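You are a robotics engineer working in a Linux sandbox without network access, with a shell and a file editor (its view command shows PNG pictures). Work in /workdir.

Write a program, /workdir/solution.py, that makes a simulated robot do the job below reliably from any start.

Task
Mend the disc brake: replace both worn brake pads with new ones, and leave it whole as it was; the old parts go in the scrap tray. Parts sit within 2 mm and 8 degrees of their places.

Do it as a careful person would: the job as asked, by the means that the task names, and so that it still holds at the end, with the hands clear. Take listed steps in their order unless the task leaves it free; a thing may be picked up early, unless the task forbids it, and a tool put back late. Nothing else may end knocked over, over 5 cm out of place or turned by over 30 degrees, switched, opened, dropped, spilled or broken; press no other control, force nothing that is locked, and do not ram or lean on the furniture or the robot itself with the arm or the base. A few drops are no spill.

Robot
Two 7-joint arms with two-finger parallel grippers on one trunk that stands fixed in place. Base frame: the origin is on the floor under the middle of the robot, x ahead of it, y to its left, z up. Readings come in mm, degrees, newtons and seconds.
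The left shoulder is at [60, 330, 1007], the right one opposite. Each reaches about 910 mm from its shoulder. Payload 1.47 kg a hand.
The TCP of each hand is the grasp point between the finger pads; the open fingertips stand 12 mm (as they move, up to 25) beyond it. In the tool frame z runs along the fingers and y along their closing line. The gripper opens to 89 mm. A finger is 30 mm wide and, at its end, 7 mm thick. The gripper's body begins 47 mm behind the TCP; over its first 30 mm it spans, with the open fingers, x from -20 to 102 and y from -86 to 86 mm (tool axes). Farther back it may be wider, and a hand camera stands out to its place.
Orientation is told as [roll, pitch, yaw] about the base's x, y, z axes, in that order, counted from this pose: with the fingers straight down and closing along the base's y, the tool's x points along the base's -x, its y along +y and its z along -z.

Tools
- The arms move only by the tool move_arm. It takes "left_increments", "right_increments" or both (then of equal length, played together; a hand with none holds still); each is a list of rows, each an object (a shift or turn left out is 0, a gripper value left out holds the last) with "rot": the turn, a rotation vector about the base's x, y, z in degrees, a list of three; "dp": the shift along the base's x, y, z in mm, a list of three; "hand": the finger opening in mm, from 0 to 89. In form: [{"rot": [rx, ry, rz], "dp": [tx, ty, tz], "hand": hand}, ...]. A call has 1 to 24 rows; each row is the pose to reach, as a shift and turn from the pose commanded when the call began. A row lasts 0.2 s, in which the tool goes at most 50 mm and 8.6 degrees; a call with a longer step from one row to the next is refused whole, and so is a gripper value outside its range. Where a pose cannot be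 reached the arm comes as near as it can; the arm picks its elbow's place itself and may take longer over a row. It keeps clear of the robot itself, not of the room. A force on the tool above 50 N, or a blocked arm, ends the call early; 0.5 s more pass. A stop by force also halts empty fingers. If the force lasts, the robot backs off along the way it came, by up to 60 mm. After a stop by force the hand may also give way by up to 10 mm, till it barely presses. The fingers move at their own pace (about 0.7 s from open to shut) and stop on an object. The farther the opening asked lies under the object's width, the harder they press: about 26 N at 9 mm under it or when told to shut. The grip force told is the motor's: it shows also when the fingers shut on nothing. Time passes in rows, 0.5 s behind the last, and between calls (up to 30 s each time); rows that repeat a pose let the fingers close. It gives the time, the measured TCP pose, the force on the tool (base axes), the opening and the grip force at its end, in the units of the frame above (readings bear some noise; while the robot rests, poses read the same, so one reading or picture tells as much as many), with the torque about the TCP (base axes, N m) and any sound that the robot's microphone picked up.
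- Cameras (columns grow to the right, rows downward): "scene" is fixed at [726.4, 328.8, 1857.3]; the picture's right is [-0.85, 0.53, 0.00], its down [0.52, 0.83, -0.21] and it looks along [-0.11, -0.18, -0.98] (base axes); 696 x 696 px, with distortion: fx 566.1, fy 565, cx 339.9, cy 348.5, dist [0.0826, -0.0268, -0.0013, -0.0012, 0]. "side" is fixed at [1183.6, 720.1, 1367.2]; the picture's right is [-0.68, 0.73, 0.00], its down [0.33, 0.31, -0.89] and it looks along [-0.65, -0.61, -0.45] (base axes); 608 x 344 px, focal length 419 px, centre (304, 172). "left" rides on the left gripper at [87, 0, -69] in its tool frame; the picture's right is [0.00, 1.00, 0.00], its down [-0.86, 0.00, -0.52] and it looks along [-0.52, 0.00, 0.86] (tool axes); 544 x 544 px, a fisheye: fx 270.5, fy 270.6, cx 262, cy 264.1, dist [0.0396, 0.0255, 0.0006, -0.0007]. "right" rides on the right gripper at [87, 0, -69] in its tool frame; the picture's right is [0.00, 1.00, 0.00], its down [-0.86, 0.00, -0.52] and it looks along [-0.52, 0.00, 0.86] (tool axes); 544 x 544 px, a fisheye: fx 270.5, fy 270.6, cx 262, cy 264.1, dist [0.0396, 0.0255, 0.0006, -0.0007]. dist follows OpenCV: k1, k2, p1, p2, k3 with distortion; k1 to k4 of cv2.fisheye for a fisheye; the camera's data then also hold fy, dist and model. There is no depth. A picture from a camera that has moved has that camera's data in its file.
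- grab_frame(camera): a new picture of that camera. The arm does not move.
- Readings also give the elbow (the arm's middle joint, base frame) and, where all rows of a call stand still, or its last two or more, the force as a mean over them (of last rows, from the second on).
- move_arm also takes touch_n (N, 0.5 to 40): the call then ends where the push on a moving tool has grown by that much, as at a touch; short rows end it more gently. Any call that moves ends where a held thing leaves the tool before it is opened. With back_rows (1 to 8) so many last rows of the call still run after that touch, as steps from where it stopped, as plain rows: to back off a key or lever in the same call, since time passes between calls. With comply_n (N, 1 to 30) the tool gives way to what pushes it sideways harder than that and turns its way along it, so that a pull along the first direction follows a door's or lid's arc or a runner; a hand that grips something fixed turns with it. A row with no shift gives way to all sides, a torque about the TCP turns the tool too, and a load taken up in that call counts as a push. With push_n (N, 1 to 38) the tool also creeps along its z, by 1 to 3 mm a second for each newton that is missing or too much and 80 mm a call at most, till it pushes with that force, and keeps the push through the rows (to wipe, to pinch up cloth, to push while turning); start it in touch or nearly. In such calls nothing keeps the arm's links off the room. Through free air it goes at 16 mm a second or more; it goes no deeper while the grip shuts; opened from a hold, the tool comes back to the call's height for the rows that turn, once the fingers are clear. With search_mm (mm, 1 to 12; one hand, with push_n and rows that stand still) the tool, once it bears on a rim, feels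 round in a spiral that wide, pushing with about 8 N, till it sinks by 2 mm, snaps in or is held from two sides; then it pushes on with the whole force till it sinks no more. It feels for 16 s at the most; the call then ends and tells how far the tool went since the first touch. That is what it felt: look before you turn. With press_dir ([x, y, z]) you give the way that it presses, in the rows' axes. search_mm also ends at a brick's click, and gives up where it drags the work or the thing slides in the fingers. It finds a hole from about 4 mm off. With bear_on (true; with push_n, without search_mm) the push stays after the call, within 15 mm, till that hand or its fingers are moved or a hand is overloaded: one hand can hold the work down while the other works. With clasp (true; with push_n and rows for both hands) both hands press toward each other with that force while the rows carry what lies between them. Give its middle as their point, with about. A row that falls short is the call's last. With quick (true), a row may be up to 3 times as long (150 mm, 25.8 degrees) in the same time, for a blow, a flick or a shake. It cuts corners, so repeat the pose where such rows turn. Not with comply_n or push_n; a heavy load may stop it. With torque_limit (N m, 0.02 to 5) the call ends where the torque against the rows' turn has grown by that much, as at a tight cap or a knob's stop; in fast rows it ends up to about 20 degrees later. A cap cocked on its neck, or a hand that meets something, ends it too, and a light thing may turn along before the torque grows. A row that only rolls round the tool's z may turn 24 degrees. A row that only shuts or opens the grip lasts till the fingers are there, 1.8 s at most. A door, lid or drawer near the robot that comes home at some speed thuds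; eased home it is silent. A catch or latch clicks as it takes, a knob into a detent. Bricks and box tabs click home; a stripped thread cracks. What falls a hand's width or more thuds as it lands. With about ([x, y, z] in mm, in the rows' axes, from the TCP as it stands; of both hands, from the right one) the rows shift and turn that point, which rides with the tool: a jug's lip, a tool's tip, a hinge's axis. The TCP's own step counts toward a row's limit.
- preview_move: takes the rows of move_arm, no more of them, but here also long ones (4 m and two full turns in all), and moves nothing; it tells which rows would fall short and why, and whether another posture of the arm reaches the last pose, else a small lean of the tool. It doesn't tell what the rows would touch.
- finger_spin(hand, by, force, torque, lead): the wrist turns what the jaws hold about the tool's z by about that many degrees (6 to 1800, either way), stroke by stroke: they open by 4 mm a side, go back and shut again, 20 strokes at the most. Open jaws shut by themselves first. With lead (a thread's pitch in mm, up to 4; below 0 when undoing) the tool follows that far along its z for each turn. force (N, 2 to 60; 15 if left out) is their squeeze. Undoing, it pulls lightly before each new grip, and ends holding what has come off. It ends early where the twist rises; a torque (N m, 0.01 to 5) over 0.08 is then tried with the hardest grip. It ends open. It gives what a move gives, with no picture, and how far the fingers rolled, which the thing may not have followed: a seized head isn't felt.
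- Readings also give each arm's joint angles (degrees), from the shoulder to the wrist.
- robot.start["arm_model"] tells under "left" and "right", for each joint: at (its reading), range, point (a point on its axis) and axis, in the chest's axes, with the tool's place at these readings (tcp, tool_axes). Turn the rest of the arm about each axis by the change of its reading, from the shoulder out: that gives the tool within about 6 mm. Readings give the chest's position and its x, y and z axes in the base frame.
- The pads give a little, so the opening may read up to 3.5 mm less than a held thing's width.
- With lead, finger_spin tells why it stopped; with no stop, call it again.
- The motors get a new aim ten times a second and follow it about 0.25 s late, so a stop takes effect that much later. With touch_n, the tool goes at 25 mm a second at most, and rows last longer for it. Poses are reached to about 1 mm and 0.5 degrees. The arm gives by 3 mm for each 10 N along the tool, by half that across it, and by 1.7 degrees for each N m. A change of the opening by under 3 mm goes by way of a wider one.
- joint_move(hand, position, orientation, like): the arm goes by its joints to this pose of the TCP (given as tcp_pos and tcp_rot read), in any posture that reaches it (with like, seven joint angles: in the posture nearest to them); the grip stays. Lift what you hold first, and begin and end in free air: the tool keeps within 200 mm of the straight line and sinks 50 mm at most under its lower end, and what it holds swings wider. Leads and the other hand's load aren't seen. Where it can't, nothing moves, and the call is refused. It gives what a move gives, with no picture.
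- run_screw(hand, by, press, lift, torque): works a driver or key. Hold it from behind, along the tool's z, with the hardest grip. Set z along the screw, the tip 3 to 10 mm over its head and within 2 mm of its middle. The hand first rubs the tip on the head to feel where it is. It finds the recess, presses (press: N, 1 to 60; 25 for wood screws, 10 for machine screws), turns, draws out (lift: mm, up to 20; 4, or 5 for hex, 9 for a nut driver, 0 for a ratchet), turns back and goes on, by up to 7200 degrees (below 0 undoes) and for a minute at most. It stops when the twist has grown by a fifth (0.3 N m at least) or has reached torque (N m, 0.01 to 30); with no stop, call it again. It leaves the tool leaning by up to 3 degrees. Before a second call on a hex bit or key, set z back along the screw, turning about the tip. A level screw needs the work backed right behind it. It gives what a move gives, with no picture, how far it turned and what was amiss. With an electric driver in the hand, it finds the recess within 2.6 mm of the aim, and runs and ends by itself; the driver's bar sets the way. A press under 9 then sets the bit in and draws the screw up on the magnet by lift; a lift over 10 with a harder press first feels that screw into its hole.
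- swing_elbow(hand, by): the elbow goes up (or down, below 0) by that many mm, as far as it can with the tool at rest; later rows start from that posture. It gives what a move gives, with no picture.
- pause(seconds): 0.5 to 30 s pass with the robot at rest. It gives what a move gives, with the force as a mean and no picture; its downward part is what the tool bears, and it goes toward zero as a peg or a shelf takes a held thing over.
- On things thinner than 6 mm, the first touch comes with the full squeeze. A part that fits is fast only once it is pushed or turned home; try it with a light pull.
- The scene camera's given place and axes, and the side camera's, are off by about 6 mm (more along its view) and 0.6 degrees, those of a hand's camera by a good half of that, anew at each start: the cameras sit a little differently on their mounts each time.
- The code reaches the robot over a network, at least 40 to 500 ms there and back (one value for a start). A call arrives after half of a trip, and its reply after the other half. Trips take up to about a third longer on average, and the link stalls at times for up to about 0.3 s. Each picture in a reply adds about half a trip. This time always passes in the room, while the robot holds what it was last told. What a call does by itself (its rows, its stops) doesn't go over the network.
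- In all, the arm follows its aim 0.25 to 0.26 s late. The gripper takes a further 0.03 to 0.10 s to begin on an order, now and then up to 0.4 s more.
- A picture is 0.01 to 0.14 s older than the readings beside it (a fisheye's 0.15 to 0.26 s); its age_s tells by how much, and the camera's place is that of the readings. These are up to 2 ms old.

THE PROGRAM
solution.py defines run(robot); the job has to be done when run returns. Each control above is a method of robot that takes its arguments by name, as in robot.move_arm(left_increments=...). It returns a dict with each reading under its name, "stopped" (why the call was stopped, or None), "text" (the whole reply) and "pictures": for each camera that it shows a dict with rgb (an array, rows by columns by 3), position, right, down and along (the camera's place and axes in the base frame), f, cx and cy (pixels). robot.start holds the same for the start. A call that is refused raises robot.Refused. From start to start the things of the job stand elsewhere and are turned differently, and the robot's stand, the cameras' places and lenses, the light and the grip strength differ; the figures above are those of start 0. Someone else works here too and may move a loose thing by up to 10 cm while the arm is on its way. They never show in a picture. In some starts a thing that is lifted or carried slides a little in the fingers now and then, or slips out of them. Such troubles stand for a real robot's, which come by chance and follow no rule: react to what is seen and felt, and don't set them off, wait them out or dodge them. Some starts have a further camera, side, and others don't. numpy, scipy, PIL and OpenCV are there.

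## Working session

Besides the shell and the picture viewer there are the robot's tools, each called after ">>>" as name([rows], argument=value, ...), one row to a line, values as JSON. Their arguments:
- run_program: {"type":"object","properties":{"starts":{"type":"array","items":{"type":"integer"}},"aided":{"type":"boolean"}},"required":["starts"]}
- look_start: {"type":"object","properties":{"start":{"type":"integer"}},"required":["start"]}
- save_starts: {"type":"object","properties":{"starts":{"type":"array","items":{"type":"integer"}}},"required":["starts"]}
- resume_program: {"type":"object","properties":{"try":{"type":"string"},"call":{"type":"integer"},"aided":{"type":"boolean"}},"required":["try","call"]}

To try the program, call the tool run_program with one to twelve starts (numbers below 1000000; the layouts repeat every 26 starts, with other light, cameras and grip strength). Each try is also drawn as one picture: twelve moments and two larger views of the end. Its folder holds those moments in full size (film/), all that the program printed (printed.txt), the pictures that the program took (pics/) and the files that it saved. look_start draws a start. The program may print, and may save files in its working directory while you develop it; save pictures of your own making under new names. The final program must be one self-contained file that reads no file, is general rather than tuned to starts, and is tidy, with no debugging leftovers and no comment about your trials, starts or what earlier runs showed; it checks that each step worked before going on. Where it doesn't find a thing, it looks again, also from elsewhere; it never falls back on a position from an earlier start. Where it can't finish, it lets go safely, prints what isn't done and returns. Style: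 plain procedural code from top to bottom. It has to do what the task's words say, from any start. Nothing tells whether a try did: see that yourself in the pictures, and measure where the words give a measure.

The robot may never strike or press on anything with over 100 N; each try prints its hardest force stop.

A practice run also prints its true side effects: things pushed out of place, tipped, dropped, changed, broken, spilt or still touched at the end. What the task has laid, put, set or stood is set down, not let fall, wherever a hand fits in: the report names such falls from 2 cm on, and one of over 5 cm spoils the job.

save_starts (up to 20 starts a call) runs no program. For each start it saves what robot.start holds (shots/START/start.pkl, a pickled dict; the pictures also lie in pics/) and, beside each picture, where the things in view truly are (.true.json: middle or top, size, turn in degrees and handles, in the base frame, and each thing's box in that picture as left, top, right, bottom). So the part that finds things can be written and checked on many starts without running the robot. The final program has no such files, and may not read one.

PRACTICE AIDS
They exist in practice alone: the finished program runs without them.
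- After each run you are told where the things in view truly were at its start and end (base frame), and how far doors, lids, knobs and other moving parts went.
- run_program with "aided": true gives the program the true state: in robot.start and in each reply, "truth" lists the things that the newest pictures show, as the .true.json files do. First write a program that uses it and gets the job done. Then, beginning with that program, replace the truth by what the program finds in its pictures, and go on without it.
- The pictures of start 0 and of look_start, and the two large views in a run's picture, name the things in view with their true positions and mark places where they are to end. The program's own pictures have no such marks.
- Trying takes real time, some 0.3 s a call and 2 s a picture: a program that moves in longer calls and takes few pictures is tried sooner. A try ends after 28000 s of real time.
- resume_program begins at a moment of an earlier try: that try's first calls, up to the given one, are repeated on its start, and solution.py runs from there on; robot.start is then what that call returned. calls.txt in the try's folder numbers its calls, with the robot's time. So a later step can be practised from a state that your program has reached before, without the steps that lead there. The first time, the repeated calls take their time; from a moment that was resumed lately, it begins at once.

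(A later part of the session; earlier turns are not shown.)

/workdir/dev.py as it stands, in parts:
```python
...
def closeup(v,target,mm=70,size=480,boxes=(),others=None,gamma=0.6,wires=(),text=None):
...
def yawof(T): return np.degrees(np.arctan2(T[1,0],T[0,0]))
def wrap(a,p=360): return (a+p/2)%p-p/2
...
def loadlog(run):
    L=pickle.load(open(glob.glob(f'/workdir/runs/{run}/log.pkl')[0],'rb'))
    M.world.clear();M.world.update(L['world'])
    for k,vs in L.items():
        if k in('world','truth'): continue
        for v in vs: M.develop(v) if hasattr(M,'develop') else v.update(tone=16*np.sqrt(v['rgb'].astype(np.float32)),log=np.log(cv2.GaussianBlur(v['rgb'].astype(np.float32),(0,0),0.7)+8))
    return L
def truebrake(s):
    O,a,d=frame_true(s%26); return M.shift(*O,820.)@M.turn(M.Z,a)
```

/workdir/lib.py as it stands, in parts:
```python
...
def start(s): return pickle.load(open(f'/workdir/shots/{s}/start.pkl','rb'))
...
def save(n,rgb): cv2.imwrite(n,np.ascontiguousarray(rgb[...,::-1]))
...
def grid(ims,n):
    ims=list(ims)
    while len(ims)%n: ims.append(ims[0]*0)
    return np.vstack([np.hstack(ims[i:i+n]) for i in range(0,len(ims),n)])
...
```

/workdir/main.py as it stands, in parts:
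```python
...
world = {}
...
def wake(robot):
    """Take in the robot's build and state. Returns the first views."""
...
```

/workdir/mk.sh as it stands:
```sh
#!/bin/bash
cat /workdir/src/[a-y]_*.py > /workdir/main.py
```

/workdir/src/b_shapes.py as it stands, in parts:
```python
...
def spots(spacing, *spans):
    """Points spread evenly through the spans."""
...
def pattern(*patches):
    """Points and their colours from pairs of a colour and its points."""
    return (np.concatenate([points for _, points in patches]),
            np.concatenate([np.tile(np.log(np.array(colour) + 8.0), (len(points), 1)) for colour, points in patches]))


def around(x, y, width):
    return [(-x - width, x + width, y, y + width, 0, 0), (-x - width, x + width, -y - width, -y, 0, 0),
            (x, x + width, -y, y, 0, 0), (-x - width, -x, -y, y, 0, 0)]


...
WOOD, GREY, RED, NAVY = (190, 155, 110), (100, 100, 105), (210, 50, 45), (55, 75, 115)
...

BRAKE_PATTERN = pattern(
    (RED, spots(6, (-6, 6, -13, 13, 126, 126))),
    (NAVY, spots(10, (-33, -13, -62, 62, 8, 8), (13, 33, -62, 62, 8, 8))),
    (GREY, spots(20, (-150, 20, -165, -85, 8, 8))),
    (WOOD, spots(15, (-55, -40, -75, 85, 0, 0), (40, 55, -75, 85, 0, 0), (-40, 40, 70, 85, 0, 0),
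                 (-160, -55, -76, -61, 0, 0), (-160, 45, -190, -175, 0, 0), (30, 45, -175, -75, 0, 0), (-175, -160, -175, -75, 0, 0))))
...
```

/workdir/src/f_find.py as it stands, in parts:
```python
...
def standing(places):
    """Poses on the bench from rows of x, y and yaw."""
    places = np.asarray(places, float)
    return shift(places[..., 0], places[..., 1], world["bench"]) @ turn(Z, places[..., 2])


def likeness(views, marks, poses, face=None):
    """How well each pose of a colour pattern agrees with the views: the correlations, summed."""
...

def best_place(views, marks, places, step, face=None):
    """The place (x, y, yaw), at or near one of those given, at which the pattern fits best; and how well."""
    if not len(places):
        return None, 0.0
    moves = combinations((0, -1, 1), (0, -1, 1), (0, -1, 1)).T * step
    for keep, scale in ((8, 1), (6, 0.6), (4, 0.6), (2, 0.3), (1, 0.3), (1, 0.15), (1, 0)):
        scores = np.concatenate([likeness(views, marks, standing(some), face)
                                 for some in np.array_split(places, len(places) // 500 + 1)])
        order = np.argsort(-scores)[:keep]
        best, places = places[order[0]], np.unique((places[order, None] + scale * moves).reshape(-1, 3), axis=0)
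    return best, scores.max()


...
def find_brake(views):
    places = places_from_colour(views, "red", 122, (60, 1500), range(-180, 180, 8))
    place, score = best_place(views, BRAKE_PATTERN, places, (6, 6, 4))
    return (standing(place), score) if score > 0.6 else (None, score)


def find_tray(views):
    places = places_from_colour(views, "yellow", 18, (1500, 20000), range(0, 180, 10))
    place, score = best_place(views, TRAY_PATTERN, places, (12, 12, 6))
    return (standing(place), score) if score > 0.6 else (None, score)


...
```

View /workdir/v/a.png

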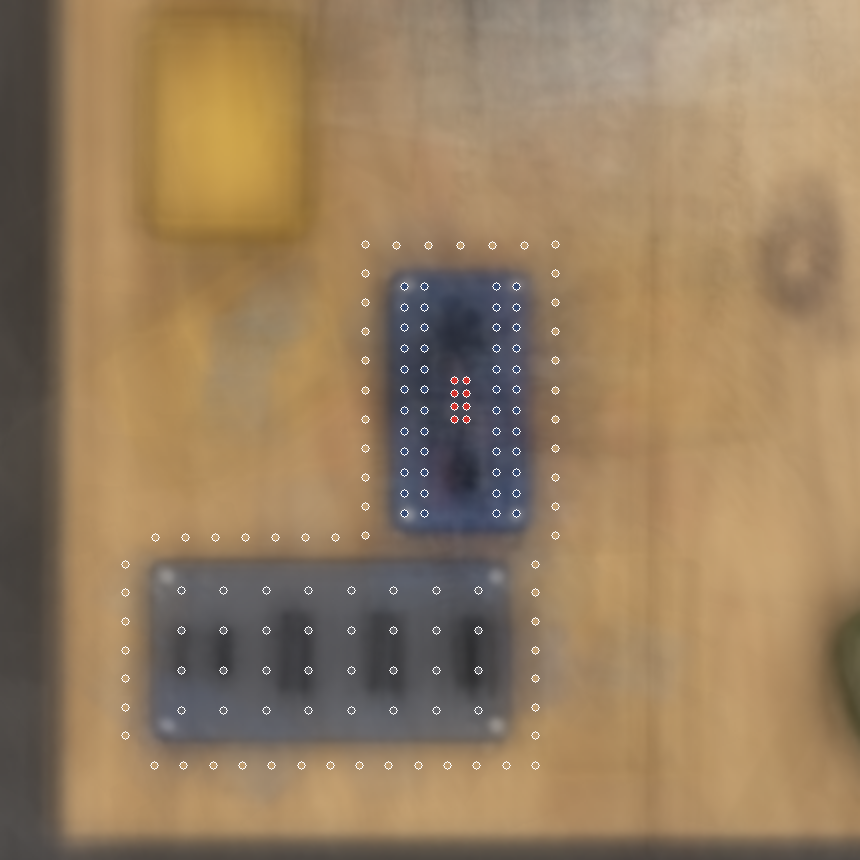

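```bash
cd /workdir; python3 - <<'E'
p='src/b_shapes.py';s=open(p).read()
a=s.index('BRAKE_PATTERN = pattern(');b=s.index('TRAY_PATTERN')
s=s[:a]+'''BRAKE_PATTERN = pattern((RED, spots(6, (-6, 6, -13, 13, 126, 126))), (NAVY, spots(10, (-33, 33, -62, 62, 8, 8))),
                        (WOOD, spots(12, (-50, -38, -68, 80, 0, 0), (38, 50, -68, 80, 0, 0), (-38, 38, 68, 80, 0, 0))))
RACK_PATTERN = pattern((GREY, spots(10, *around(75, 30, 10)) + [-65, -125, 8]), (WOOD, spots(10, *around(93, 48, 10)) + [-65, -125, 0]))
'''+s[b:]
open(p,'w').write(s)
p='src/f_find.py';s=open(p).read()
s=s.replace('''def best_place(views, marks, places, step, face=None):
    """The place (x, y, yaw), at or near one of those given, at which the pattern fits best; and how well."""''','''def best_place(views, patterns, places, step, face=None):
    """The place (x, y, yaw), at or near one of those given, at which the patterns fit best; and how well."""''')
s=s.replace('''np.concatenate([likeness(views, marks, standing(some), face)
''','''np.concatenate([np.mean([likeness(views, marks, standing(some), face) for marks in patterns], 0)
''')
s=s.replace('views, BRAKE_PATTERN, places','views, [BRAKE_PATTERN, RACK_PATTERN], places')
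for n in('TRAY','BOTTLE','LEAFLET'): s=s.replace('views, %s_PATTERN, places'%n,'views, [%s_PATTERN], places'%n)
open(p,'w').write(s)
E
./mk.sh
cat > t7.py <<'E'
from dev import *
def rep(V,B):
    a=yawof(B); P,sc=M.find_brake(V)
    if P is None: return 'NONE %.2f'%sc
    fl=M.best_place(V,[M.BRAKE_PATTERN,M.RACK_PATTERN],np.array([[B[0,3],B[1,3],a+180]]),(6,6,4))[1]
    return f"{(P-B)[:2,3].round(0)} {wrap(yawof(P)-a):.0f} sc {sc:.2f} flipped {fl:.2f}"
for s in range(12):
    L=loadlog('013_start%d'%s); B=truebrake(s)
    print(s,rep(L['start'],B),'|',rep(L['start']+L['over'],B))
for s in range(12,46):
    st=start(s)
    class R: start=st
    M.world.clear();V=M.wake(R); print(s,rep(V,truebrake(s)))
E
OMP_NUM_THREADS=1 python3 t7.py | sed 's/np.float64//g'
```

```text
0 [-5.  1.] 1 sc 0.82 flipped 0.47 | [-4. -1.] 1 sc 0.97 flipped 0.54
1 [-7. -2.] 2 sc 0.87 flipped 0.64 | [-7. -3.] 2 sc 1.10 flipped 0.75
2 [-5. -1.] -2 sc 0.89 flipped 0.58 | [-5. -1.] -2 sc 1.11 flipped 0.71
3 [-2. -1.] -0 sc 0.98 flipped 0.68 | [-1. -1.] -0 sc 1.19 flipped 0.78
4 [-2.  1.] -1 sc 0.97 flipped 0.61 | [-3. -0.] 0 sc 1.14 flipped 0.71
5 [-6. -5.] -0 sc 0.77 flipped 0.50 | [ 0. -5.] 3 sc 0.99 flipped 0.64
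6 [-6. -2.] 0 sc 0.88 flipped 0.67 | [-4.  2.] -1 sc 1.06 flipped 0.81
7 [-4. -1.] -1 sc 0.97 flipped 0.57 | [-4. -2.] -2 sc 1.14 flipped 0.67
8 [-5. -4.] 1 sc 1.10 flipped 0.65 | [-4. -4.] 1 sc 1.32 flipped 0.75
9 [-9.  2.] -1 sc 0.87 flipped 0.62 | [-7.  3.] 0 sc 1.03 flipped 0.71
10 [-4.  3.] 2 sc 0.94 flipped 0.59 | [-1. -0.] -0 sc 1.12 flipped 0.63
11 [ 2. -1.] -0 sc 0.77 flipped 0.61 | [-1. -2.] -2 sc 0.93 flipped 0.76
12 [5. 3.] 2 sc 1.00 flipped 0.64
13 [-6. -9.] 0 sc 0.93 flipped 0.64
14 [-1. -8.] 0 sc 0.91 flipped 0.66
15 [-10.  -1.] 1 sc 0.99 flipped 0.61
16 [1. 5.] 0 sc 0.77 flipped 0.49
17 [2. 7.] 1 sc 0.81 flipped 0.51
18 [-3. -6.] -1 sc 0.85 flipped 0.57
19 [ 0. -2.] -0 sc 1.09 flipped 0.62
20 [-3. -5.] 1 sc 0.80 flipped 0.53
21 [ 2. -2.] -0 sc 1.03 flipped 0.52
22 [-4. -2.] -2 sc 0.90 flipped 0.63
23 [ 3. -3.] 0 sc 0.76 flipped 0.51
24 [-0.  3.] 2 sc 1.05 flipped 0.58
25 [-3. -1.] -1 sc 0.89 flipped 0.64
26 [-2.  4.] 0 sc 0.86 flipped 0.47
27 [-3.  0.] 3 sc 0.85 flipped 0.57
28 [ 1. -4.] 1 sc 0.91 flipped 0.60
29 [1. 0.] 1 sc 0.88 flipped 0.60
30 [-3.  2.] 0 sc 0.91 flipped 0.59
31 [4. 3.] 3 sc 0.75 flipped 0.48
32 [-5.  2.] -1 sc 0.90 flipped 0.65
33 [-4. -2.] 0 sc 1.05 flipped 0.66
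34 [-2. -2.] 1 sc 1.05 flipped 0.59
35 [-4.  4.] -1 sc 0.89 flipped 0.64
36 [ 1. -4.] -0 sc 0.87 flipped 0.64
37 [-2. -6.] 1 sc 0.77 flipped 0.59
38 [-0. -1.] 1 sc 1.01 flipped 0.63
39 [-9. -6.] 0 sc 0.93 flipped 0.62
40 [ -7. -10.] 1 sc 0.86 flipped 0.65
41 [-5. -6.] 0 sc 1.03 flipped 0.65
42 [-4.  0.] 0 sc 0.98 flipped 0.64
43 [-3. -1.] 2 sc 0.83 flipped 0.54
44 [ 5. -1.] -2 sc 0.81 flipped 0.52
45 [ 4. -3.] 1 sc 1.07 flipped 0.64
```

```bash
cd /workdir; cat main.py tail_collect.py > solution.py; python3 -c "import solution"
```

```text
(no output)
```

>>> run_program(starts=[1,11,12,13,14,15,16,17], aided=true)

```text
start 1: the program ran to its end; ended at 65 s after 47 calls; force stops 0; side effects: none; picture: runs/014_start1/film.png
truly, at the start (base frame, mm): pad spacer middle [400.0, 60.0, 920.0], turned -90.0 degrees; new brake pad middle [380.0, 137.0, 832.0], turned 108.0 degrees; new brake pad middle [272.0, -100.0, 835.0], turned -28.0 degrees; pad pin middle [394.0, 60.0, 915.0], turned -90.0 degrees; worn brake pad middle [410.0, 60.0, 911.0], turned -90.0 degrees; worn brake pad middle [390.0, 60.0, 911.0], turned 90.0 degrees; scrap top [285.0, 195.0, 824.0], turned -90.0 degrees; spray bottle trigger middle [630.0, -119.0, 1000.0], turned to -0.0 degrees (shut 0.0, open 20.0); scrap tray middle [285.0, 195.0, 835.0], turned -90.0 degrees; spray bottle middle [620.0, -90.0, 932.0], turned 110.0 degrees; leaflet middle [504.0, 421.0, 953.0], turned -88.0 degrees
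truly, at the end (base frame, mm): pad spacer middle [400.0, 60.0, 920.0], turned -90.0 degrees; new brake pad middle [380.0, 137.0, 832.0], turned 108.0 degrees; new brake pad middle [272.0, -100.0, 835.0], turned -28.0 degrees; pad pin middle [394.0, 60.0, 915.0], turned -90.0 degrees; worn brake pad middle [410.0, 60.0, 911.0], turned -90.0 degrees; worn brake pad middle [390.0, 60.0, 911.0], turned 90.0 degrees; scrap top [285.0, 195.0, 824.0], turned -90.0 degrees; leaflet middle [504.0, 421.0, 953.0], turned -88.0 degrees; scrap tray middle [285.0, 195.0, 835.0], turned -90.0 degrees
truly, parts that move: spray bottle trigger turns from 0 (shut) to 20 (open) degrees: -0 at the start, -0 to -0 on the way, -0 at the end; sliding jaw slides from 0 (shut) to 125 (open) mm: 0 at the start, 0 to 0 on the way, 0 at the end
brake [393.27  57.54 820.  ] 0.8708319884072364
{'left': np.float64(469.276504904671), 'right': np.float64(529.3193600400838)} right
brake [393.3   57.33 820.  ] 1.065972663010416
tray [-110.69  141.38    0.  ] 1.2132760971483119
bottle [ 212.42 -126.5     0.  ] 0.9135041256043375
leaflet [ 17.77 364.46   0.  ] 0.9933355155046597
brake [399.87  56.63 820.  ] 1.001309529063222
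CAL 29 28 0.153 [ 1.66  0.09  6.8   0.05 -0.    0.4   0.36  3.07  0.13 -0.07  0.03 -0.04 -0.07]
True [400.22  59.71 820.13] [   0.03 -125.04    0.  ] -0.0675405580477877

start 11: the program ran to its end; ended at 73 s after 48 calls; force stops 0; side effects: none; picture: runs/014_start11/film.png
truly, at the start (base frame, mm): pad spacer middle [660.0, -100.0, 920.0], turned 180.0 degrees; new brake pad middle [483.0, -62.0, 833.0], turned -70.0 degrees; new brake pad middle [539.0, -140.0, 831.0], turned -75.0 degrees; pad pin middle [660.0, -95.0, 915.0], turned 180.0 degrees; worn brake pad middle [660.0, -110.0, 911.0], turned 180.0 degrees; worn brake pad middle [660.0, -91.0, 911.0], turned 0.0 degrees; scrap top [677.0, 10.0, 824.0], turned -80.0 degrees; spray bottle trigger middle [481.0, -331.0, 1000.0], turned to -0.0 degrees (shut 0.0, open 20.0); spray bottle middle [510.0, -320.0, 932.0], turned 20.0 degrees; scrap tray middle [677.0, 10.0, 835.0], turned -80.0 degrees; parts brush middle [560.0, -460.0, 837.0], turned -170.0 degrees
truly, at the end (base frame, mm): pad spacer middle [660.0, -100.0, 920.0], turned 180.0 degrees; new brake pad middle [483.0, -62.0, 833.0], turned -70.0 degrees; new brake pad middle [539.0, -140.0, 831.0], turned -75.0 degrees; pad pin middle [660.0, -95.0, 915.0], turned 180.0 degrees; worn brake pad middle [660.0, -110.0, 911.0], turned 180.0 degrees; worn brake pad middle [660.0, -91.0, 911.0], turned 0.0 degrees; scrap top [677.0, 10.0, 824.0], turned -80.0 degrees; spray bottle trigger middle [481.0, -331.0, 1000.0], turned to -0.0 degrees (shut 0.0, open 20.0); spray bottle middle [510.0, -320.0, 932.0], turned 20.0 degrees; parts brush middle [560.0, -460.0, 837.0], turned -170.0 degrees
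truly, parts that move: spray bottle trigger turns from 0 (shut) to 20 (open) degrees: -0 at the start, -0 to -0 on the way, -0 at the end; sliding jaw slides from 0 (shut) to 125 (open) mm: 0 at the start, 0 to 0 on the way, 0 at the end
brake [ 662.07 -100.71  820.  ] 0.7670524605750855
{'left': np.float64(763.2683971586223), 'right': np.float64(655.913584014709)} right
brake [659.12 -99.93 820.  ] 0.9432079337826509
tray [-113.3     4.53    0.  ] 1.1274593833747493
bottle [ 210.88 -127.26    0.  ] 0.9303155614461512
leaflet [-70.05 330.45   0.  ] 0.8553471898212348
brake [655.26 -99.15 820.  ] 0.9164056971028397
CAL 35 34 0.096 [-3.89 -2.87  4.16 -0.18  0.26  0.08  1.01  4.34  0.22  2.5   0.04  0.14 -0.06]
True [ 659.56 -100.36  820.22] [   0.04 -124.86    0.  ] -90.10118685473897

start 12: the program ran to its end; ended at 76 s after 49 calls; force stops 0; side effects: none; picture: runs/014_start12/film.png
truly, at the start (base frame, mm): pad spacer middle [650.0, 10.0, 920.0], turned -90.0 degrees; new brake pad middle [740.0, -105.0, 827.0], turned -95.0 degrees; new brake pad middle [621.0, 117.0, 827.0], turned -108.0 degrees; pad pin middle [644.0, 10.0, 915.0], turned -90.0 degrees; worn brake pad middle [660.0, 10.0, 911.0], turned -90.0 degrees; worn brake pad middle [640.0, 10.0, 911.0], turned 90.0 degrees; scrap top [513.0, -7.0, 824.0], turned 172.0 degrees; scrap tray middle [513.0, -7.0, 835.0], turned 172.0 degrees
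truly, at the end (base frame, mm): pad spacer middle [650.0, 10.0, 920.0], turned -90.0 degrees; new brake pad middle [740.0, -105.0, 827.0], turned -95.0 degrees; new brake pad middle [621.0, 117.0, 827.0], turned -108.0 degrees; pad pin middle [644.0, 10.0, 915.0], turned -90.0 degrees; worn brake pad middle [660.0, 10.0, 911.0], turned -90.0 degrees; worn brake pad middle [640.0, 10.0, 911.0], turned 90.0 degrees; scrap top [513.0, -7.0, 824.0], turned 172.0 degrees
truly, parts that move: spray bottle trigger turns from 0 (shut) to 20 (open) degrees: -0 at the start, -0 to -0 on the way, -0 at the end; sliding jaw slides from 0 (shut) to 125 (open) mm: 0 at the start, 0 to 0 on the way, 0 at the end
brake [654.82  12.95 820.  ] 0.9967270148220058
{'left': np.float64(699.3251299576536), 'right': np.float64(696.5642726752825)} right
brake [653.32  11.15 820.  ] 1.1972999460331766
tray [-131.31  -16.9     0.  ] 1.1512975532611973
bottle [ 227.05 -140.04    0.  ] 0.854986482612038
leaflet [-72.8 385.4   0. ] 0.9628951565316403
brake [649.75   6.44 820.  ] 1.206129920868961
CAL 35 35 0.084 [-1.64 -3.35 -1.79  0.17 -0.02  0.03  0.21  3.26  0.55  0.04  0.04 -0.12 -0.06]
True [649.96   9.7  820.55] [   0.04 -125.12    0.  ] 0.04458820318222311

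start 13: the program ran to its end; ended at 66 s after 48 calls; force stops 0; side effects: none; picture: runs/014_start13/film.png
truly, at the start (base frame, mm): pad spacer middle [500.0, -40.0, 920.0], turned -90.0 degrees; new brake pad middle [373.0, -8.0, 827.0], turned -179.0 degrees; new brake pad middle [539.0, -118.0, 831.0], turned 164.0 degrees; pad pin middle [494.0, -40.0, 915.0], turned -90.0 degrees; worn brake pad middle [510.0, -40.0, 911.0], turned -90.0 degrees; worn brake pad middle [490.0, -40.0, 911.0], turned 90.0 degrees; scrap top [385.0, 95.0, 824.0], turned -90.0 degrees; leaflet middle [537.0, 301.0, 953.0], turned -87.0 degrees; scrap tray middle [385.0, 95.0, 835.0], turned -90.0 degrees; spray bottle trigger middle [730.0, -219.0, 1000.0], turned to -0.0 degrees (shut 0.0, open 20.0); spray bottle middle [720.0, -190.0, 932.0], turned 110.0 degrees
truly, at the end (base frame, mm): pad spacer middle [500.0, -40.0, 920.0], turned -90.0 degrees; new brake pad middle [373.0, -8.0, 827.0], turned -179.0 degrees; new brake pad middle [539.0, -118.0, 831.0], turned 164.0 degrees; pad pin middle [494.0, -40.0, 915.0], turned -90.0 degrees; worn brake pad middle [510.0, -40.0, 911.0], turned -90.0 degrees; worn brake pad middle [490.0, -40.0, 911.0], turned 90.0 degrees; scrap top [385.0, 95.0, 824.0], turned -90.0 degrees; leaflet middle [537.0, 301.0, 953.0], turned -87.0 degrees
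truly, parts that move: spray bottle trigger turns from 0 (shut) to 20 (open) degrees: -0 at the start, -0 to -0 on the way, -0 at the end; sliding jaw slides from 0 (shut) to 125 (open) mm: 0 at the start, 0 to 0 on the way, 0 at the end
brake [494.42 -48.87 820.  ] 0.9325679539163009
{'left': np.float64(605.8636103192862), 'right': np.float64(535.0573192287442)} right
brake [495.73 -42.18 820.  ] 1.035527811799986
tray [-110.43  142.25    0.  ] 1.1775113420798644
bottle [ 222.88 -138.68    0.  ] 0.814577503671844
leaflet [-59.96 336.4    0.  ] 1.0142753742536323
brake [500.05 -45.64 820.  ] 0.9729318400066114
CAL 34 30 0.18 [ 3.6  -0.07 -3.4  -0.25  0.15 -0.45 -0.52  6.02  0.48  3.21  0.1  -0.08  0.02]
True [499.85 -39.6  820.48] [   0.1  -125.08    0.  ] 0.2075065414239765

start 14: the program ran to its end; ended at 66 s after 45 calls; force stops 0; side effects: none; picture: runs/014_start14/film.png
truly, at the start (base frame, mm): pad spacer middle [600.0, -40.0, 920.0], turned -90.0 degrees; new brake pad middle [572.0, 43.0, 831.0], turned 165.0 degrees; new brake pad middle [539.0, -129.0, 831.0], turned -66.0 degrees; pad pin middle [594.0, -40.0, 915.0], turned -90.0 degrees; worn brake pad middle [610.0, -40.0, 911.0], turned -90.0 degrees; worn brake pad middle [590.0, -40.0, 911.0], turned 90.0 degrees; scrap top [485.0, 95.0, 824.0], turned -90.0 degrees; scrap tray middle [485.0, 95.0, 835.0], turned -90.0 degrees; leaflet middle [673.0, 334.0, 953.0], turned -76.0 degrees
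truly, at the end (base frame, mm): pad spacer middle [600.0, -40.0, 920.0], turned -90.0 degrees; new brake pad middle [572.0, 43.0, 831.0], turned 165.0 degrees; new brake pad middle [539.0, -129.0, 831.0], turned -66.0 degrees; pad pin middle [594.0, -40.0, 915.0], turned -90.0 degrees; worn brake pad middle [610.0, -40.0, 911.0], turned -90.0 degrees; worn brake pad middle [590.0, -40.0, 911.0], turned 90.0 degrees; scrap top [485.0, 95.0, 824.0], turned -90.0 degrees
truly, parts that move: spray bottle trigger turns from 0 (shut) to 20 (open) degrees: -0 at the start, -0 to -0 on the way, -0 at the end; sliding jaw slides from 0 (shut) to 125 (open) mm: 0 at the start, 0 to 0 on the way, 0 at the end
brake [599.21 -47.7  820.  ] 0.9137953736296978
{'left': np.float64(684.4025938624263), 'right': np.float64(621.7635486597601)} right
brake [596.95 -47.15 820.  ] 1.0595206945699176
tray [-107.24  131.3     0.  ] 1.0257077849229044
bottle [ 225.42 -145.65    0.  ] 0.9024467577696015
leaflet [-13.87 352.94   0.  ] 1.002502998617618
brake [600.92 -40.08 820.  ] 1.0014936221346336
CAL 33 32 0.147 [ 1.99  1.07  0.74 -0.19  0.06 -0.02 -0.74 -0.25  0.32  1.7  -0.01 -0.03 -0.06]
True [600.17 -40.31 820.32] [  -0.01 -125.03    0.  ] -0.10258106119161368

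start 15: the program ran to its end; ended at 71 s after 50 calls; force stops 0; side effects: none; picture: runs/014_start15/film.png
truly, at the start (base frame, mm): pad spacer middle [450.0, 10.0, 920.0], turned -90.0 degrees; new brake pad middle [434.0, 137.0, 827.0], turned -39.0 degrees; new brake pad middle [528.0, -110.0, 827.0], turned 26.0 degrees; pad pin middle [444.0, 10.0, 915.0], turned -90.0 degrees; worn brake pad middle [460.0, 10.0, 911.0], turned -90.0 degrees; worn brake pad middle [440.0, 10.0, 911.0], turned 90.0 degrees; scrap top [335.0, 145.0, 824.0], turned -90.0 degrees; scrap tray middle [335.0, 145.0, 835.0], turned -90.0 degrees; leaflet middle [423.0, 416.0, 953.0], turned -76.0 degrees; spray bottle trigger middle [680.0, -169.0, 1000.0], turned to -0.0 degrees (shut 0.0, open 20.0); spray bottle middle [670.0, -140.0, 932.0], turned 110.0 degrees
truly, at the end (base frame, mm): pad spacer middle [450.0, 10.0, 920.0], turned -90.0 degrees; new brake pad middle [434.0, 137.0, 827.0], turned -39.0 degrees; new brake pad middle [528.0, -110.0, 827.0], turned 26.0 degrees; pad pin middle [444.0, 10.0, 915.0], turned -90.0 degrees; worn brake pad middle [460.0, 10.0, 911.0], turned -90.0 degrees; worn brake pad middle [440.0, 10.0, 911.0], turned 90.0 degrees; scrap top [335.0, 145.0, 824.0], turned -90.0 degrees; leaflet middle [423.0, 416.0, 953.0], turned -76.0 degrees
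truly, parts that move: spray bottle trigger turns from 0 (shut) to 20 (open) degrees: -0 at the start, -0 to -0 on the way, -0 at the end; sliding jaw slides from 0 (shut) to 125 (open) mm: 0 at the start, 0 to 0 on the way, 0 at the end
brake [440.45   9.46 820.  ] 0.9929893968851752
{'left': np.float64(531.2362516705599), 'right': np.float64(527.9653704469653)} right
brake [459.65  11.82 820.  ] 1.1443513087722514
tray [-116.86  128.37    0.  ] 1.0750939553565215
bottle [ 205.61 -119.37    0.  ] 0.7666739161225512
leaflet [-135.27  377.59    0.  ] 0.81632813860253
brake [445.38  16.17 820.  ] 1.0065346165610483
CAL 35 34 0.159 [-2.16  6.49  5.45 -0.2  -0.03 -0.05  3.99 -5.76 -0.17 -1.31  0.13 -0.16 -0.05]
True [449.53  10.52 819.83] [   0.13 -125.16    0.  ] 0.2864689319191683

start 16: the program ran to its end; ended at 68 s after 48 calls; force stops 0; side effects: none; picture: runs/014_start16/film.png
truly, at the start (base frame, mm): pad spacer middle [400.0, -40.0, 920.0], turned -90.0 degrees; new brake pad middle [358.0, -102.0, 835.0], turned 15.0 degrees; new brake pad middle [421.0, 61.0, 827.0], turned 3.0 degrees; pad pin middle [394.0, -40.0, 915.0], turned -90.0 degrees; worn brake pad middle [410.0, -40.0, 911.0], turned -90.0 degrees; worn brake pad middle [390.0, -40.0, 911.0], turned 90.0 degrees; scrap top [285.0, 95.0, 824.0], turned -90.0 degrees; spray bottle trigger middle [630.0, -219.0, 1000.0], turned to -0.0 degrees (shut 0.0, open 20.0); scrap tray middle [285.0, 95.0, 835.0], turned -90.0 degrees; leaflet middle [455.0, 340.0, 953.0], turned -84.0 degrees; spray bottle middle [620.0, -190.0, 932.0], turned 110.0 degrees
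truly, at the end (base frame, mm): pad spacer middle [400.0, -40.0, 920.0], turned -90.0 degrees; new brake pad middle [358.0, -102.0, 835.0], turned 15.0 degrees; new brake pad middle [421.0, 61.0, 827.0], turned 3.0 degrees; pad pin middle [394.0, -40.0, 915.0], turned -90.0 degrees; worn brake pad middle [410.0, -40.0, 911.0], turned -90.0 degrees; worn brake pad middle [390.0, -40.0, 911.0], turned 90.0 degrees; scrap top [285.0, 95.0, 824.0], turned -90.0 degrees; leaflet middle [455.0, 340.0, 953.0], turned -84.0 degrees
truly, parts that move: spray bottle trigger turns from 0 (shut) to 20 (open) degrees: -0 at the start, -0 to -0 on the way, -0 at the end; sliding jaw slides from 0 (shut) to 125 (open) mm: 0 at the start, 0 to 0 on the way, 0 at the end
brake [401.02 -35.19 820.  ] 0.7738409528167469
{'left': np.float64(533.4888420549211), 'right': np.float64(473.1214087260871)} right
brake [401.83 -37.67 820.  ] 0.9335565212239093
tray [-117.18  140.74    0.  ] 1.1229624509022174
bottle [ 225.04 -130.08    0.  ] 0.9601256328790201
leaflet [-46.13 373.54   0.  ] 0.9019093394685233
brake [402.01 -42.72 820.  ] 0.9205525583569549
CAL 32 30 0.125 [ 1.21  1.41  3.23  0.   -0.24 -0.06 -1.68  2.9   0.47 -0.03  0.04 -0.14 -0.04]
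True [400.33 -39.82 820.47] [   0.04 -125.14    0.  ] -0.03419487782468465

start 17: the program ran to its end; ended at 77 s after 48 calls; force stops 0; side effects: none; picture: runs/014_start17/film.png
truly, at the start (base frame, mm): pad spacer middle [500.0, -40.0, 920.0], turned -90.0 degrees; new brake pad middle [405.0, -32.0, 827.0], turned 34.0 degrees; new brake pad middle [509.0, -110.0, 835.0], turned -85.0 degrees; pad pin middle [494.0, -40.0, 915.0], turned -90.0 degrees; worn brake pad middle [510.0, -40.0, 911.0], turned -90.0 degrees; worn brake pad middle [490.0, -40.0, 911.0], turned 90.0 degrees; scrap top [385.0, 95.0, 824.0], turned -90.0 degrees; scrap tray middle [385.0, 95.0, 835.0], turned -90.0 degrees; leaflet middle [559.0, 332.0, 953.0], turned -76.0 degrees; spray bottle trigger middle [730.0, -219.0, 1000.0], turned to -0.0 degrees (shut 0.0, open 20.0); spray bottle middle [720.0, -190.0, 932.0], turned 110.0 degrees
truly, at the end (base frame, mm): pad spacer middle [500.0, -40.0, 920.0], turned -90.0 degrees; new brake pad middle [405.0, -32.0, 827.0], turned 34.0 degrees; new brake pad middle [509.0, -110.0, 835.0], turned -85.0 degrees; pad pin middle [494.0, -40.0, 915.0], turned -90.0 degrees; worn brake pad middle [510.0, -40.0, 911.0], turned -90.0 degrees; worn brake pad middle [490.0, -40.0, 911.0], turned 90.0 degrees; scrap top [385.0, 95.0, 824.0], turned -90.0 degrees; leaflet middle [559.0, 332.0, 953.0], turned -76.0 degrees
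truly, parts that move: spray bottle trigger turns from 0 (shut) to 20 (open) degrees: -0 at the start, -0 to -0 on the way, -0 at the end; sliding jaw slides from 0 (shut) to 125 (open) mm: 0 at the start, 0 to 0 on the way, 0 at the end
brake [501.63 -33.15 820.  ] 0.8102535794226049
{'left': np.float64(601.3749135157046), 'right': np.float64(548.9403367980443)} right
brake [505.73 -45.03 820.  ] 0.955961875751921
tray [-116.41  129.07    0.  ] 1.2020670438291476
bottle [ 215.08 -127.64    0.  ] 1.0254789024149444
leaflet [-40.09 348.4    0.  ] 1.0708500412096553
brake [500.65 -42.94 820.  ] 0.98958769569491
CAL 31 29 0.186 [-3.13 -0.02 -2.32 -0.18  0.15 -0.11 -0.5   2.76  0.56  1.19  0.18 -0.51 -0.14]
True [500.21 -40.17 820.56] [   0.18 -125.51    0.  ] -0.011887265897801489
```

>>> run_program(starts=[18,19,20,21,22,23,24,25], aided=true)

```text
start 18: the program ran to its end; ended at 60 s after 45 calls; force stops 0; side effects: none; picture: runs/015_start18/film.png
truly, at the start (base frame, mm): pad spacer middle [600.0, 60.0, 920.0], turned -90.0 degrees; new brake pad middle [607.0, -3.0, 849.0], turned -64.0 degrees; new brake pad middle [455.0, -130.0, 830.0], turned 123.0 degrees; pad pin middle [594.0, 60.0, 915.0], turned -90.0 degrees; worn brake pad middle [610.0, 60.0, 911.0], turned -90.0 degrees; worn brake pad middle [590.0, 60.0, 911.0], turned 90.0 degrees; scrap top [485.0, 195.0, 824.0], turned -90.0 degrees; scrap tray middle [485.0, 195.0, 835.0], turned -90.0 degrees
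truly, at the end (base frame, mm): pad spacer middle [600.0, 60.0, 920.0], turned -90.0 degrees; new brake pad middle [607.0, -3.0, 849.0], turned -64.0 degrees; new brake pad middle [455.0, -130.0, 830.0], turned 123.0 degrees; pad pin middle [594.0, 60.0, 915.0], turned -90.0 degrees; worn brake pad middle [610.0, 60.0, 911.0], turned -90.0 degrees; worn brake pad middle [590.0, 60.0, 911.0], turned 90.0 degrees; scrap top [485.0, 195.0, 824.0], turned -90.0 degrees
truly, parts that move: spray bottle trigger turns from 0 (shut) to 20 (open) degrees: -0 at the start, -0 to -0 on the way, -0 at the end; sliding jaw slides from 0 (shut) to 125 (open) mm: 0 at the start, 0 to 0 on the way, 0 at the end
brake [597.12  54.39 820.  ] 0.8537171133999679
{'left': np.float64(632.01117128363), 'right': np.float64(671.4850312146218)} left
brake [601.96  54.5  820.  ] 1.0355850718437771
tray [-120.84  133.72    0.  ] 1.2825620316232154
bottle [ 213.49 -127.58    0.  ] 0.9578929193805377
leaflet [-26.95 307.85   0.  ] 0.9769524331555276
brake [603.22  56.19 820.  ] 1.0334053906195138
CAL 29 28 0.162 [-1.68  1.6   3.4  -0.32  0.58 -0.21 -3.23  3.69 -0.29  3.27  0.04 -0.2  -0.12]
True [600.19  60.04 819.71] [   0.04 -125.2     0.  ] 0.26508289173758426

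start 19: the program ran to its end; ended at 66 s after 49 calls; force stops 0; side effects: none; picture: runs/015_start19/film.png
truly, at the start (base frame, mm): pad spacer middle [660.0, -100.0, 920.0], turned 180.0 degrees; new brake pad middle [687.0, 48.0, 827.0], turned 20.0 degrees; new brake pad middle [623.0, -31.0, 827.0], turned 174.0 degrees; pad pin middle [660.0, -95.0, 915.0], turned 180.0 degrees; worn brake pad middle [660.0, -110.0, 911.0], turned 180.0 degrees; worn brake pad middle [660.0, -91.0, 911.0], turned 0.0 degrees; scrap top [795.0, 15.0, 824.0], turned 180.0 degrees; spray bottle trigger middle [481.0, -331.0, 1000.0], turned to -0.0 degrees (shut 0.0, open 20.0); spray bottle middle [510.0, -320.0, 932.0], turned 20.0 degrees
truly, at the end (base frame, mm): pad spacer middle [660.0, -100.0, 920.0], turned 180.0 degrees; new brake pad middle [687.0, 48.0, 827.0], turned 20.0 degrees; new brake pad middle [623.0, -31.0, 827.0], turned 174.0 degrees; pad pin middle [660.0, -95.0, 915.0], turned 180.0 degrees; worn brake pad middle [660.0, -110.0, 911.0], turned 180.0 degrees; worn brake pad middle [660.0, -91.0, 911.0], turned 0.0 degrees; scrap top [795.0, 15.0, 824.0], turned 180.0 degrees; spray bottle trigger middle [481.0, -331.0, 1000.0], turned to -0.0 degrees (shut 0.0, open 20.0); spray bottle middle [510.0, -320.0, 932.0], turned 20.0 degrees; parts brush middle [560.0, -460.0, 837.0], turned -170.0 degrees
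truly, parts that move: spray bottle trigger turns from 0 (shut) to 20 (open) degrees: -0 at the start, -0 to -0 on the way, -0 at the end; sliding jaw slides from 0 (shut) to 125 (open) mm: 0 at the start, 0 to 0 on the way, 0 at the end
brake [ 660.03 -101.88  820.  ] 1.0918682091610916
{'left': np.float64(762.5229327963633), 'right': np.float64(653.6115691871762)} right
brake [ 658.25 -102.11  820.  ] 1.3768746296034464
tray [-115.13  143.18    0.  ] 1.1691582267212992
bottle [ 244.55 -141.19    0.  ] 1.0152936776529289
leaflet [ -8.05 293.84   0.  ] 0.9903829893067081
brake [ 653.95 -101.77  820.  ] 1.1362806699708918
CAL 35 32 0.163 [ 2.2  -4.62 -1.89 -0.04  0.05 -0.11 -2.38  5.98  0.25  1.1   0.   -0.01 -0.11]
True [659.96 -99.47 820.25] [   0.   -125.01    0.  ] -89.7005458057506

start 20: the program ran to its end; ended at 72 s after 49 calls; force stops 0; side effects: none; picture: runs/015_start20/film.png
truly, at the start (base frame, mm): pad spacer middle [450.0, 10.0, 920.0], turned -90.0 degrees; new brake pad middle [420.0, -47.0, 835.0], turned 76.0 degrees; new brake pad middle [537.0, -10.0, 827.0], turned 7.0 degrees; pad pin middle [444.0, 10.0, 915.0], turned -90.0 degrees; worn brake pad middle [460.0, 10.0, 911.0], turned -90.0 degrees; worn brake pad middle [440.0, 10.0, 911.0], turned 90.0 degrees; scrap top [335.0, 145.0, 824.0], turned -90.0 degrees; scrap tray middle [335.0, 145.0, 835.0], turned -90.0 degrees; leaflet middle [472.0, 387.0, 953.0], turned -87.0 degrees; spray bottle trigger middle [680.0, -169.0, 1000.0], turned to -0.0 degrees (shut 0.0, open 20.0); spray bottle middle [670.0, -140.0, 932.0], turned 110.0 degrees
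truly, at the end (base frame, mm): pad spacer middle [450.0, 10.0, 920.0], turned -90.0 degrees; new brake pad middle [420.0, -47.0, 835.0], turned 76.0 degrees; new brake pad middle [537.0, -10.0, 827.0], turned 7.0 degrees; pad pin middle [444.0, 10.0, 915.0], turned -90.0 degrees; worn brake pad middle [460.0, 10.0, 911.0], turned -90.0 degrees; worn brake pad middle [440.0, 10.0, 911.0], turned 90.0 degrees; scrap top [335.0, 145.0, 824.0], turned -90.0 degrees; leaflet middle [472.0, 387.0, 953.0], turned -87.0 degrees
truly, parts that move: spray bottle trigger turns from 0 (shut) to 20 (open) degrees: -0 at the start, -0 to -0 on the way, -0 at the end; sliding jaw slides from 0 (shut) to 125 (open) mm: 0 at the start, 0 to 0 on the way, 0 at the end
brake [446.58   5.23 820.  ] 0.8031477295718376
{'left': np.float64(538.3265107829344), 'right': np.float64(529.8032112132652)} right
brake [446.36   4.79 820.  ] 0.9355990898723756
tray [-106.56  143.66    0.  ] 1.0359551059433632
bottle [ 221.38 -125.05    0.  ] 0.8666279370302696
leaflet [-70.18 381.91   0.  ] 0.8360849060598835
brake [452.23   3.27 820.  ] 1.0789632680431516
CAL 33 31 0.163 [ 1.58 -3.19  2.95 -0.26  0.19 -0.24 -2.52  6.72  0.64  2.01 -0.02  0.   -0.15]
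True [449.92  10.06 820.64] [  -0.02 -125.      0.  ] 0.20891943990742898

start 21: the program ran to its end; ended at 77 s after 51 calls; force stops 0; side effects: none; picture: runs/015_start21/film.png
truly, at the start (base frame, mm): pad spacer middle [660.0, -50.0, 920.0], turned 180.0 degrees; new brake pad middle [660.0, -166.0, 827.0], turned 21.0 degrees; new brake pad middle [597.0, -129.0, 827.0], turned -111.0 degrees; pad pin middle [660.0, -45.0, 915.0], turned 180.0 degrees; worn brake pad middle [660.0, -60.0, 911.0], turned 180.0 degrees; worn brake pad middle [660.0, -41.0, 911.0], turned 0.0 degrees; scrap top [674.0, 66.0, 824.0], turned -160.0 degrees; spray bottle trigger middle [481.0, -281.0, 1000.0], turned to -0.0 degrees (shut 0.0, open 20.0); spray bottle middle [510.0, -270.0, 932.0], turned 20.0 degrees
truly, at the end (base frame, mm): pad spacer middle [660.0, -50.0, 920.0], turned 180.0 degrees; new brake pad middle [660.0, -166.0, 827.0], turned 21.0 degrees; new brake pad middle [597.0, -129.0, 827.0], turned -111.0 degrees; pad pin middle [660.0, -45.0, 915.0], turned 180.0 degrees; worn brake pad middle [660.0, -60.0, 911.0], turned 180.0 degrees; worn brake pad middle [660.0, -41.0, 911.0], turned 0.0 degrees; scrap top [674.0, 66.0, 824.0], turned -160.0 degrees; spray bottle trigger middle [481.0, -281.0, 1000.0], turned to -0.0 degrees (shut 0.0, open 20.0); spray bottle middle [510.0, -270.0, 932.0], turned 20.0 degrees; parts brush middle [560.0, -410.0, 837.0], turned -170.0 degrees
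truly, parts that move: spray bottle trigger turns from 0 (shut) to 20 (open) degrees: -0 at the start, -0 to -0 on the way, -0 at the end; sliding jaw slides from 0 (shut) to 125 (open) mm: 0 at the start, 0 to 0 on the way, 0 at the end
brake [661.64 -51.86 820.  ] 1.0285562341139625
{'left': np.float64(736.6215712341487), 'right': np.float64(673.8438496660013)} right
brake [661.78 -51.43 820.  ] 1.258695095791059
tray [-122.61   24.13    0.  ] 1.2103836375215211
bottle [ 224.07 -140.72    0.  ] 0.757759465018029
leaflet [-76.34 351.63   0.  ] 0.8744455382488292
brake [654.73 -50.01 820.  ] 1.1984278813878144
CAL 35 35 0.129 [ 1.2  -1.75 -2.86 -0.03  0.16 -0.23  0.9   5.33  0.19  0.48 -0.    0.04 -0.1 ]
True [660.05 -50.94 820.19] [  -0.   -124.96    0.  ] -89.92418762219185

start 22: the program ran to its end; ended at 77 s after 50 calls; force stops 0; side effects: none; picture: runs/015_start22/film.png
truly, at the start (base frame, mm): pad spacer middle [467.0, -467.0, 920.0], turned 135.0 degrees; new brake pad middle [471.0, -574.0, 827.0], turned -128.0 degrees; new brake pad middle [414.0, -268.0, 833.0], turned -3.0 degrees; pad pin middle [471.0, -463.0, 915.0], turned 135.0 degrees; worn brake pad middle [460.0, -473.0, 911.0], turned 135.0 degrees; worn brake pad middle [473.0, -460.0, 911.0], turned -45.0 degrees; scrap top [562.0, -401.0, 824.0], turned 178.0 degrees; spray bottle trigger middle [177.0, -503.0, 1000.0], turned to -0.0 degrees (shut 0.0, open 20.0); spray bottle middle [205.0, -516.0, 932.0], turned -25.0 degrees; parts brush middle [141.0, -651.0, 837.0], turned 145.0 degrees; scrap tray middle [562.0, -401.0, 835.0], turned 178.0 degrees; slide gauge middle [374.0, -814.0, 826.0], turned 135.0 degrees
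truly, at the end (base frame, mm): pad spacer middle [467.0, -467.0, 920.0], turned 135.0 degrees; new brake pad middle [471.0, -574.0, 827.0], turned -128.0 degrees; new brake pad middle [414.0, -268.0, 833.0], turned -3.0 degrees; pad pin middle [471.0, -463.0, 915.0], turned 135.0 degrees; worn brake pad middle [460.0, -473.0, 911.0], turned 135.0 degrees; worn brake pad middle [473.0, -460.0, 911.0], turned -45.0 degrees; scrap top [562.0, -401.0, 824.0], turned 178.0 degrees; spray bottle trigger middle [177.0, -503.0, 1000.0], turned to -0.0 degrees (shut 0.0, open 20.0); spray bottle middle [205.0, -516.0, 932.0], turned -25.0 degrees; parts brush middle [141.0, -651.0, 837.0], turned 145.0 degrees
truly, parts that move: spray bottle trigger turns from 0 (shut) to 20 (open) degrees: -0 at the start, -0 to -0 on the way, -0 at the end; sliding jaw slides from 0 (shut) to 125 (open) mm: 0 at the start, 0 to 0 on the way, 0 at the end
brake [ 463.01 -469.2   820.  ] 0.9023250793787019
{'left': np.float64(914.4524009438317), 'right': np.float64(450.7026954121718)} right
brake [ 463.23 -469.13  820.  ] 1.0324203812483481
tray [-136.14   21.07    0.  ] 1.175456175577648
bottle None 0.540137319301761
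leaflet [-101.71  315.66    0.  ] 0.8984182841658893
brake [ 469.21 -465.63  820.  ] 0.8867909491133211
CAL 32 32 0.071 [ 1.79  2.11  2.48 -0.26 -0.06  0.18  2.6  -1.26 -0.01 -0.7   0.04  0.04 -0.06]
True [ 466.49 -466.61  819.99] [   0.04 -124.96    0.  ] -135.10253240965687

start 23: the program ran to its end; ended at 60 s after 44 calls; force stops 0; side effects: none; picture: runs/015_start23/film.png
truly, at the start (base frame, mm): pad spacer middle [660.0, 50.0, 920.0], turned 180.0 degrees; new brake pad middle [584.0, 164.0, 833.0], turned -96.0 degrees; new brake pad middle [590.0, 119.0, 833.0], turned 144.0 degrees; pad pin middle [660.0, 55.0, 915.0], turned 180.0 degrees; worn brake pad middle [660.0, 40.0, 911.0], turned 180.0 degrees; worn brake pad middle [660.0, 59.0, 911.0], turned 0.0 degrees; scrap top [691.0, -29.0, 824.0], turned 177.0 degrees; spray bottle trigger middle [481.0, -181.0, 1000.0], turned to -0.0 degrees (shut 0.0, open 20.0); spray bottle middle [510.0, -170.0, 932.0], turned 20.0 degrees; parts brush middle [560.0, -310.0, 837.0], turned -170.0 degrees
truly, at the end (base frame, mm): pad spacer middle [660.0, 50.0, 920.0], turned 180.0 degrees; new brake pad middle [584.0, 164.0, 833.0], turned -96.0 degrees; new brake pad middle [590.0, 119.0, 833.0], turned 144.0 degrees; pad pin middle [660.0, 55.0, 915.0], turned 180.0 degrees; worn brake pad middle [660.0, 40.0, 911.0], turned 180.0 degrees; worn brake pad middle [660.0, 59.0, 911.0], turned 0.0 degrees; scrap top [691.0, -29.0, 824.0], turned 177.0 degrees; spray bottle trigger middle [481.0, -181.0, 1000.0], turned to -0.0 degrees (shut 0.0, open 20.0); grip paste tin middle [540.0, -470.0, 833.0], turned 180.0 degrees
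truly, parts that move: spray bottle trigger turns from 0 (shut) to 20 (open) degrees: -0 at the start, -0 to -0 on the way, -0 at the end
brake [662.57  46.59 820.  ] 0.763848750230071
{'left': np.float64(691.5694236734668), 'right': np.float64(719.8333604891878)} left
brake [663.47  47.19 820.  ] 0.9046516623284317
tray [89.12 31.08  0.  ] 1.132396317060727
bottle [ 217.25 -142.81    0.  ] 0.953170008417859
leaflet [-49.73 385.26   0.  ] 0.887106348232045
brake [659.22  51.24 820.  ] 0.8589721799215886
CAL 34 33 0.119 [ 0.65 -1.33 -0.12 -0.24 -0.13  0.34  1.43  0.92 -0.02  1.66 -0.02 -0.17 -0.11]
True [660.1   49.78 819.98] [  -0.02 -125.17    0.  ] -89.93873609290154

start 24: the program ran to its end; ended at 91 s after 53 calls; force stops 0; side effects: none; picture: runs/015_start24/film.png
truly, at the start (base frame, mm): pad spacer middle [608.0, -28.0, 920.0], turned -135.0 degrees; new brake pad middle [626.0, -145.0, 827.0], turned -102.0 degrees; new brake pad middle [669.0, 81.0, 827.0], turned 36.0 degrees; pad pin middle [604.0, -24.0, 915.0], turned -135.0 degrees; worn brake pad middle [615.0, -35.0, 911.0], turned -135.0 degrees; worn brake pad middle [601.0, -21.0, 911.0], turned 45.0 degrees; scrap top [530.0, 52.0, 824.0], turned -96.0 degrees; spray bottle trigger middle [645.0, -318.0, 1000.0], turned to -0.0 degrees (shut 0.0, open 20.0); scrap tray middle [530.0, 52.0, 835.0], turned -96.0 degrees; spray bottle middle [658.0, -290.0, 932.0], turned 65.0 degrees
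truly, at the end (base frame, mm): pad spacer middle [608.0, -28.0, 920.0], turned -135.0 degrees; new brake pad middle [626.0, -145.0, 827.0], turned -102.0 degrees; new brake pad middle [669.0, 81.0, 827.0], turned 36.0 degrees; pad pin middle [604.0, -24.0, 915.0], turned -135.0 degrees; worn brake pad middle [615.0, -35.0, 911.0], turned -135.0 degrees; worn brake pad middle [601.0, -21.0, 911.0], turned 45.0 degrees; scrap top [530.0, 52.0, 824.0], turned -96.0 degrees; spray bottle trigger middle [645.0, -318.0, 1000.0], turned to -0.0 degrees (shut 0.0, open 20.0)
truly, parts that move: spray bottle trigger turns from 0 (shut) to 20 (open) degrees: -0 at the start, -0 to -0 on the way, -0 at the end; sliding jaw slides from 0 (shut) to 125 (open) mm: 0 at the start, 0 to 0 on the way, 0 at the end
brake [607.89 -25.08 820.  ] 1.0470959497805405
{'left': np.float64(679.0136102536446), 'right': np.float64(639.259889202012)} right
brake [609.09 -25.98 820.  ] 1.2665648151244322
tray [-139.93    1.57    0.  ] 1.0570755334593205
bottle [ 185.1  -119.17    0.  ] 0.8300398191684412
leaflet [-36.7  367.07   0.  ] 0.8968518813669188
brake [607.96 -26.99 820.  ] 1.2059217257543162
CAL 34 34 0.144 [-1.2  -1.64 -3.85 -0.41 -0.22  0.25  1.19 -0.36 -0.21  1.23  0.06 -0.02 -0.03]
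True [608.52 -28.1  819.79] [   0.06 -125.02    0.  ] -44.96637556783386

start 25: the program ran to its end; ended at 68 s after 45 calls; force stops 0; side effects: none; picture: runs/015_start25/film.png
truly, at the start (base frame, mm): pad spacer middle [650.0, 10.0, 920.0], turned -90.0 degrees; new brake pad middle [648.0, -132.0, 843.0], turned -81.0 degrees; new brake pad middle [570.0, -160.0, 826.0], turned 149.0 degrees; pad pin middle [644.0, 10.0, 915.0], turned -90.0 degrees; worn brake pad middle [660.0, 10.0, 911.0], turned -90.0 degrees; worn brake pad middle [640.0, 10.0, 911.0], turned 90.0 degrees; scrap top [535.0, 145.0, 824.0], turned -90.0 degrees; scrap tray middle [535.0, 145.0, 835.0], turned -90.0 degrees
truly, at the end (base frame, mm): pad spacer middle [650.0, 10.0, 920.0], turned -90.0 degrees; new brake pad middle [648.0, -132.0, 843.0], turned -81.0 degrees; new brake pad middle [570.0, -160.0, 826.0], turned 149.0 degrees; pad pin middle [644.0, 10.0, 915.0], turned -90.0 degrees; worn brake pad middle [660.0, 10.0, 911.0], turned -90.0 degrees; worn brake pad middle [640.0, 10.0, 911.0], turned 90.0 degrees; scrap top [535.0, 145.0, 824.0], turned -90.0 degrees
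truly, parts that move: spray bottle trigger turns from 0 (shut) to 20 (open) degrees: -0 at the start, -0 to -0 on the way, -0 at the end
brake [647.08   9.   820.  ] 0.8899408594069673
{'left': np.float64(694.6389143054935), 'right': np.float64(688.3524585050309)} right
brake [646.69   9.48 820.  ] 1.0823414749345286
tray [-118.52  132.99    0.  ] 1.1742875034689246
bottle [ 216.19 -123.07    0.  ] 0.9551437411981851
leaflet [-28.   380.13   0.  ] 0.9572123284337176
brake [649.23   8.43 820.  ] 1.0437506991343675
CAL 33 33 0.131 [ 1.03 -1.24 -1.24 -0.56  0.35  0.03  1.02  1.59  0.13  0.57  0.02  0.   -0.12]
True [650.26  10.   820.13] [   0.02 -125.      0.  ] -0.02647511688689841
```

```bash
cd /workdir; cat >> dev.py <<'E'
def logof(s): return loadlog(('013' if s in(0,2,3,4,5,6,7,8,9,10) else '014' if s<18 else '015')+'_start%d'%s)
def truepads(L): return [t for t in L['truth'] if t['name']=='new brake pad'][:2]
E
cat > t8.py <<'E'
from dev import *
ims=[]
for s in range(26):
    L=logof(s)
    for i,t in enumerate(truepads(L)):
        ims.append(closeup(L['pad%d'%i][0],t['centre'],mm=90,size=200,gamma=0.8,text=f'{s}.{i}'))
save('v/a.png',grid(ims,8))
E
OMP_NUM_THREADS=1 python3 t8.py
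```

```text
(no output)
```

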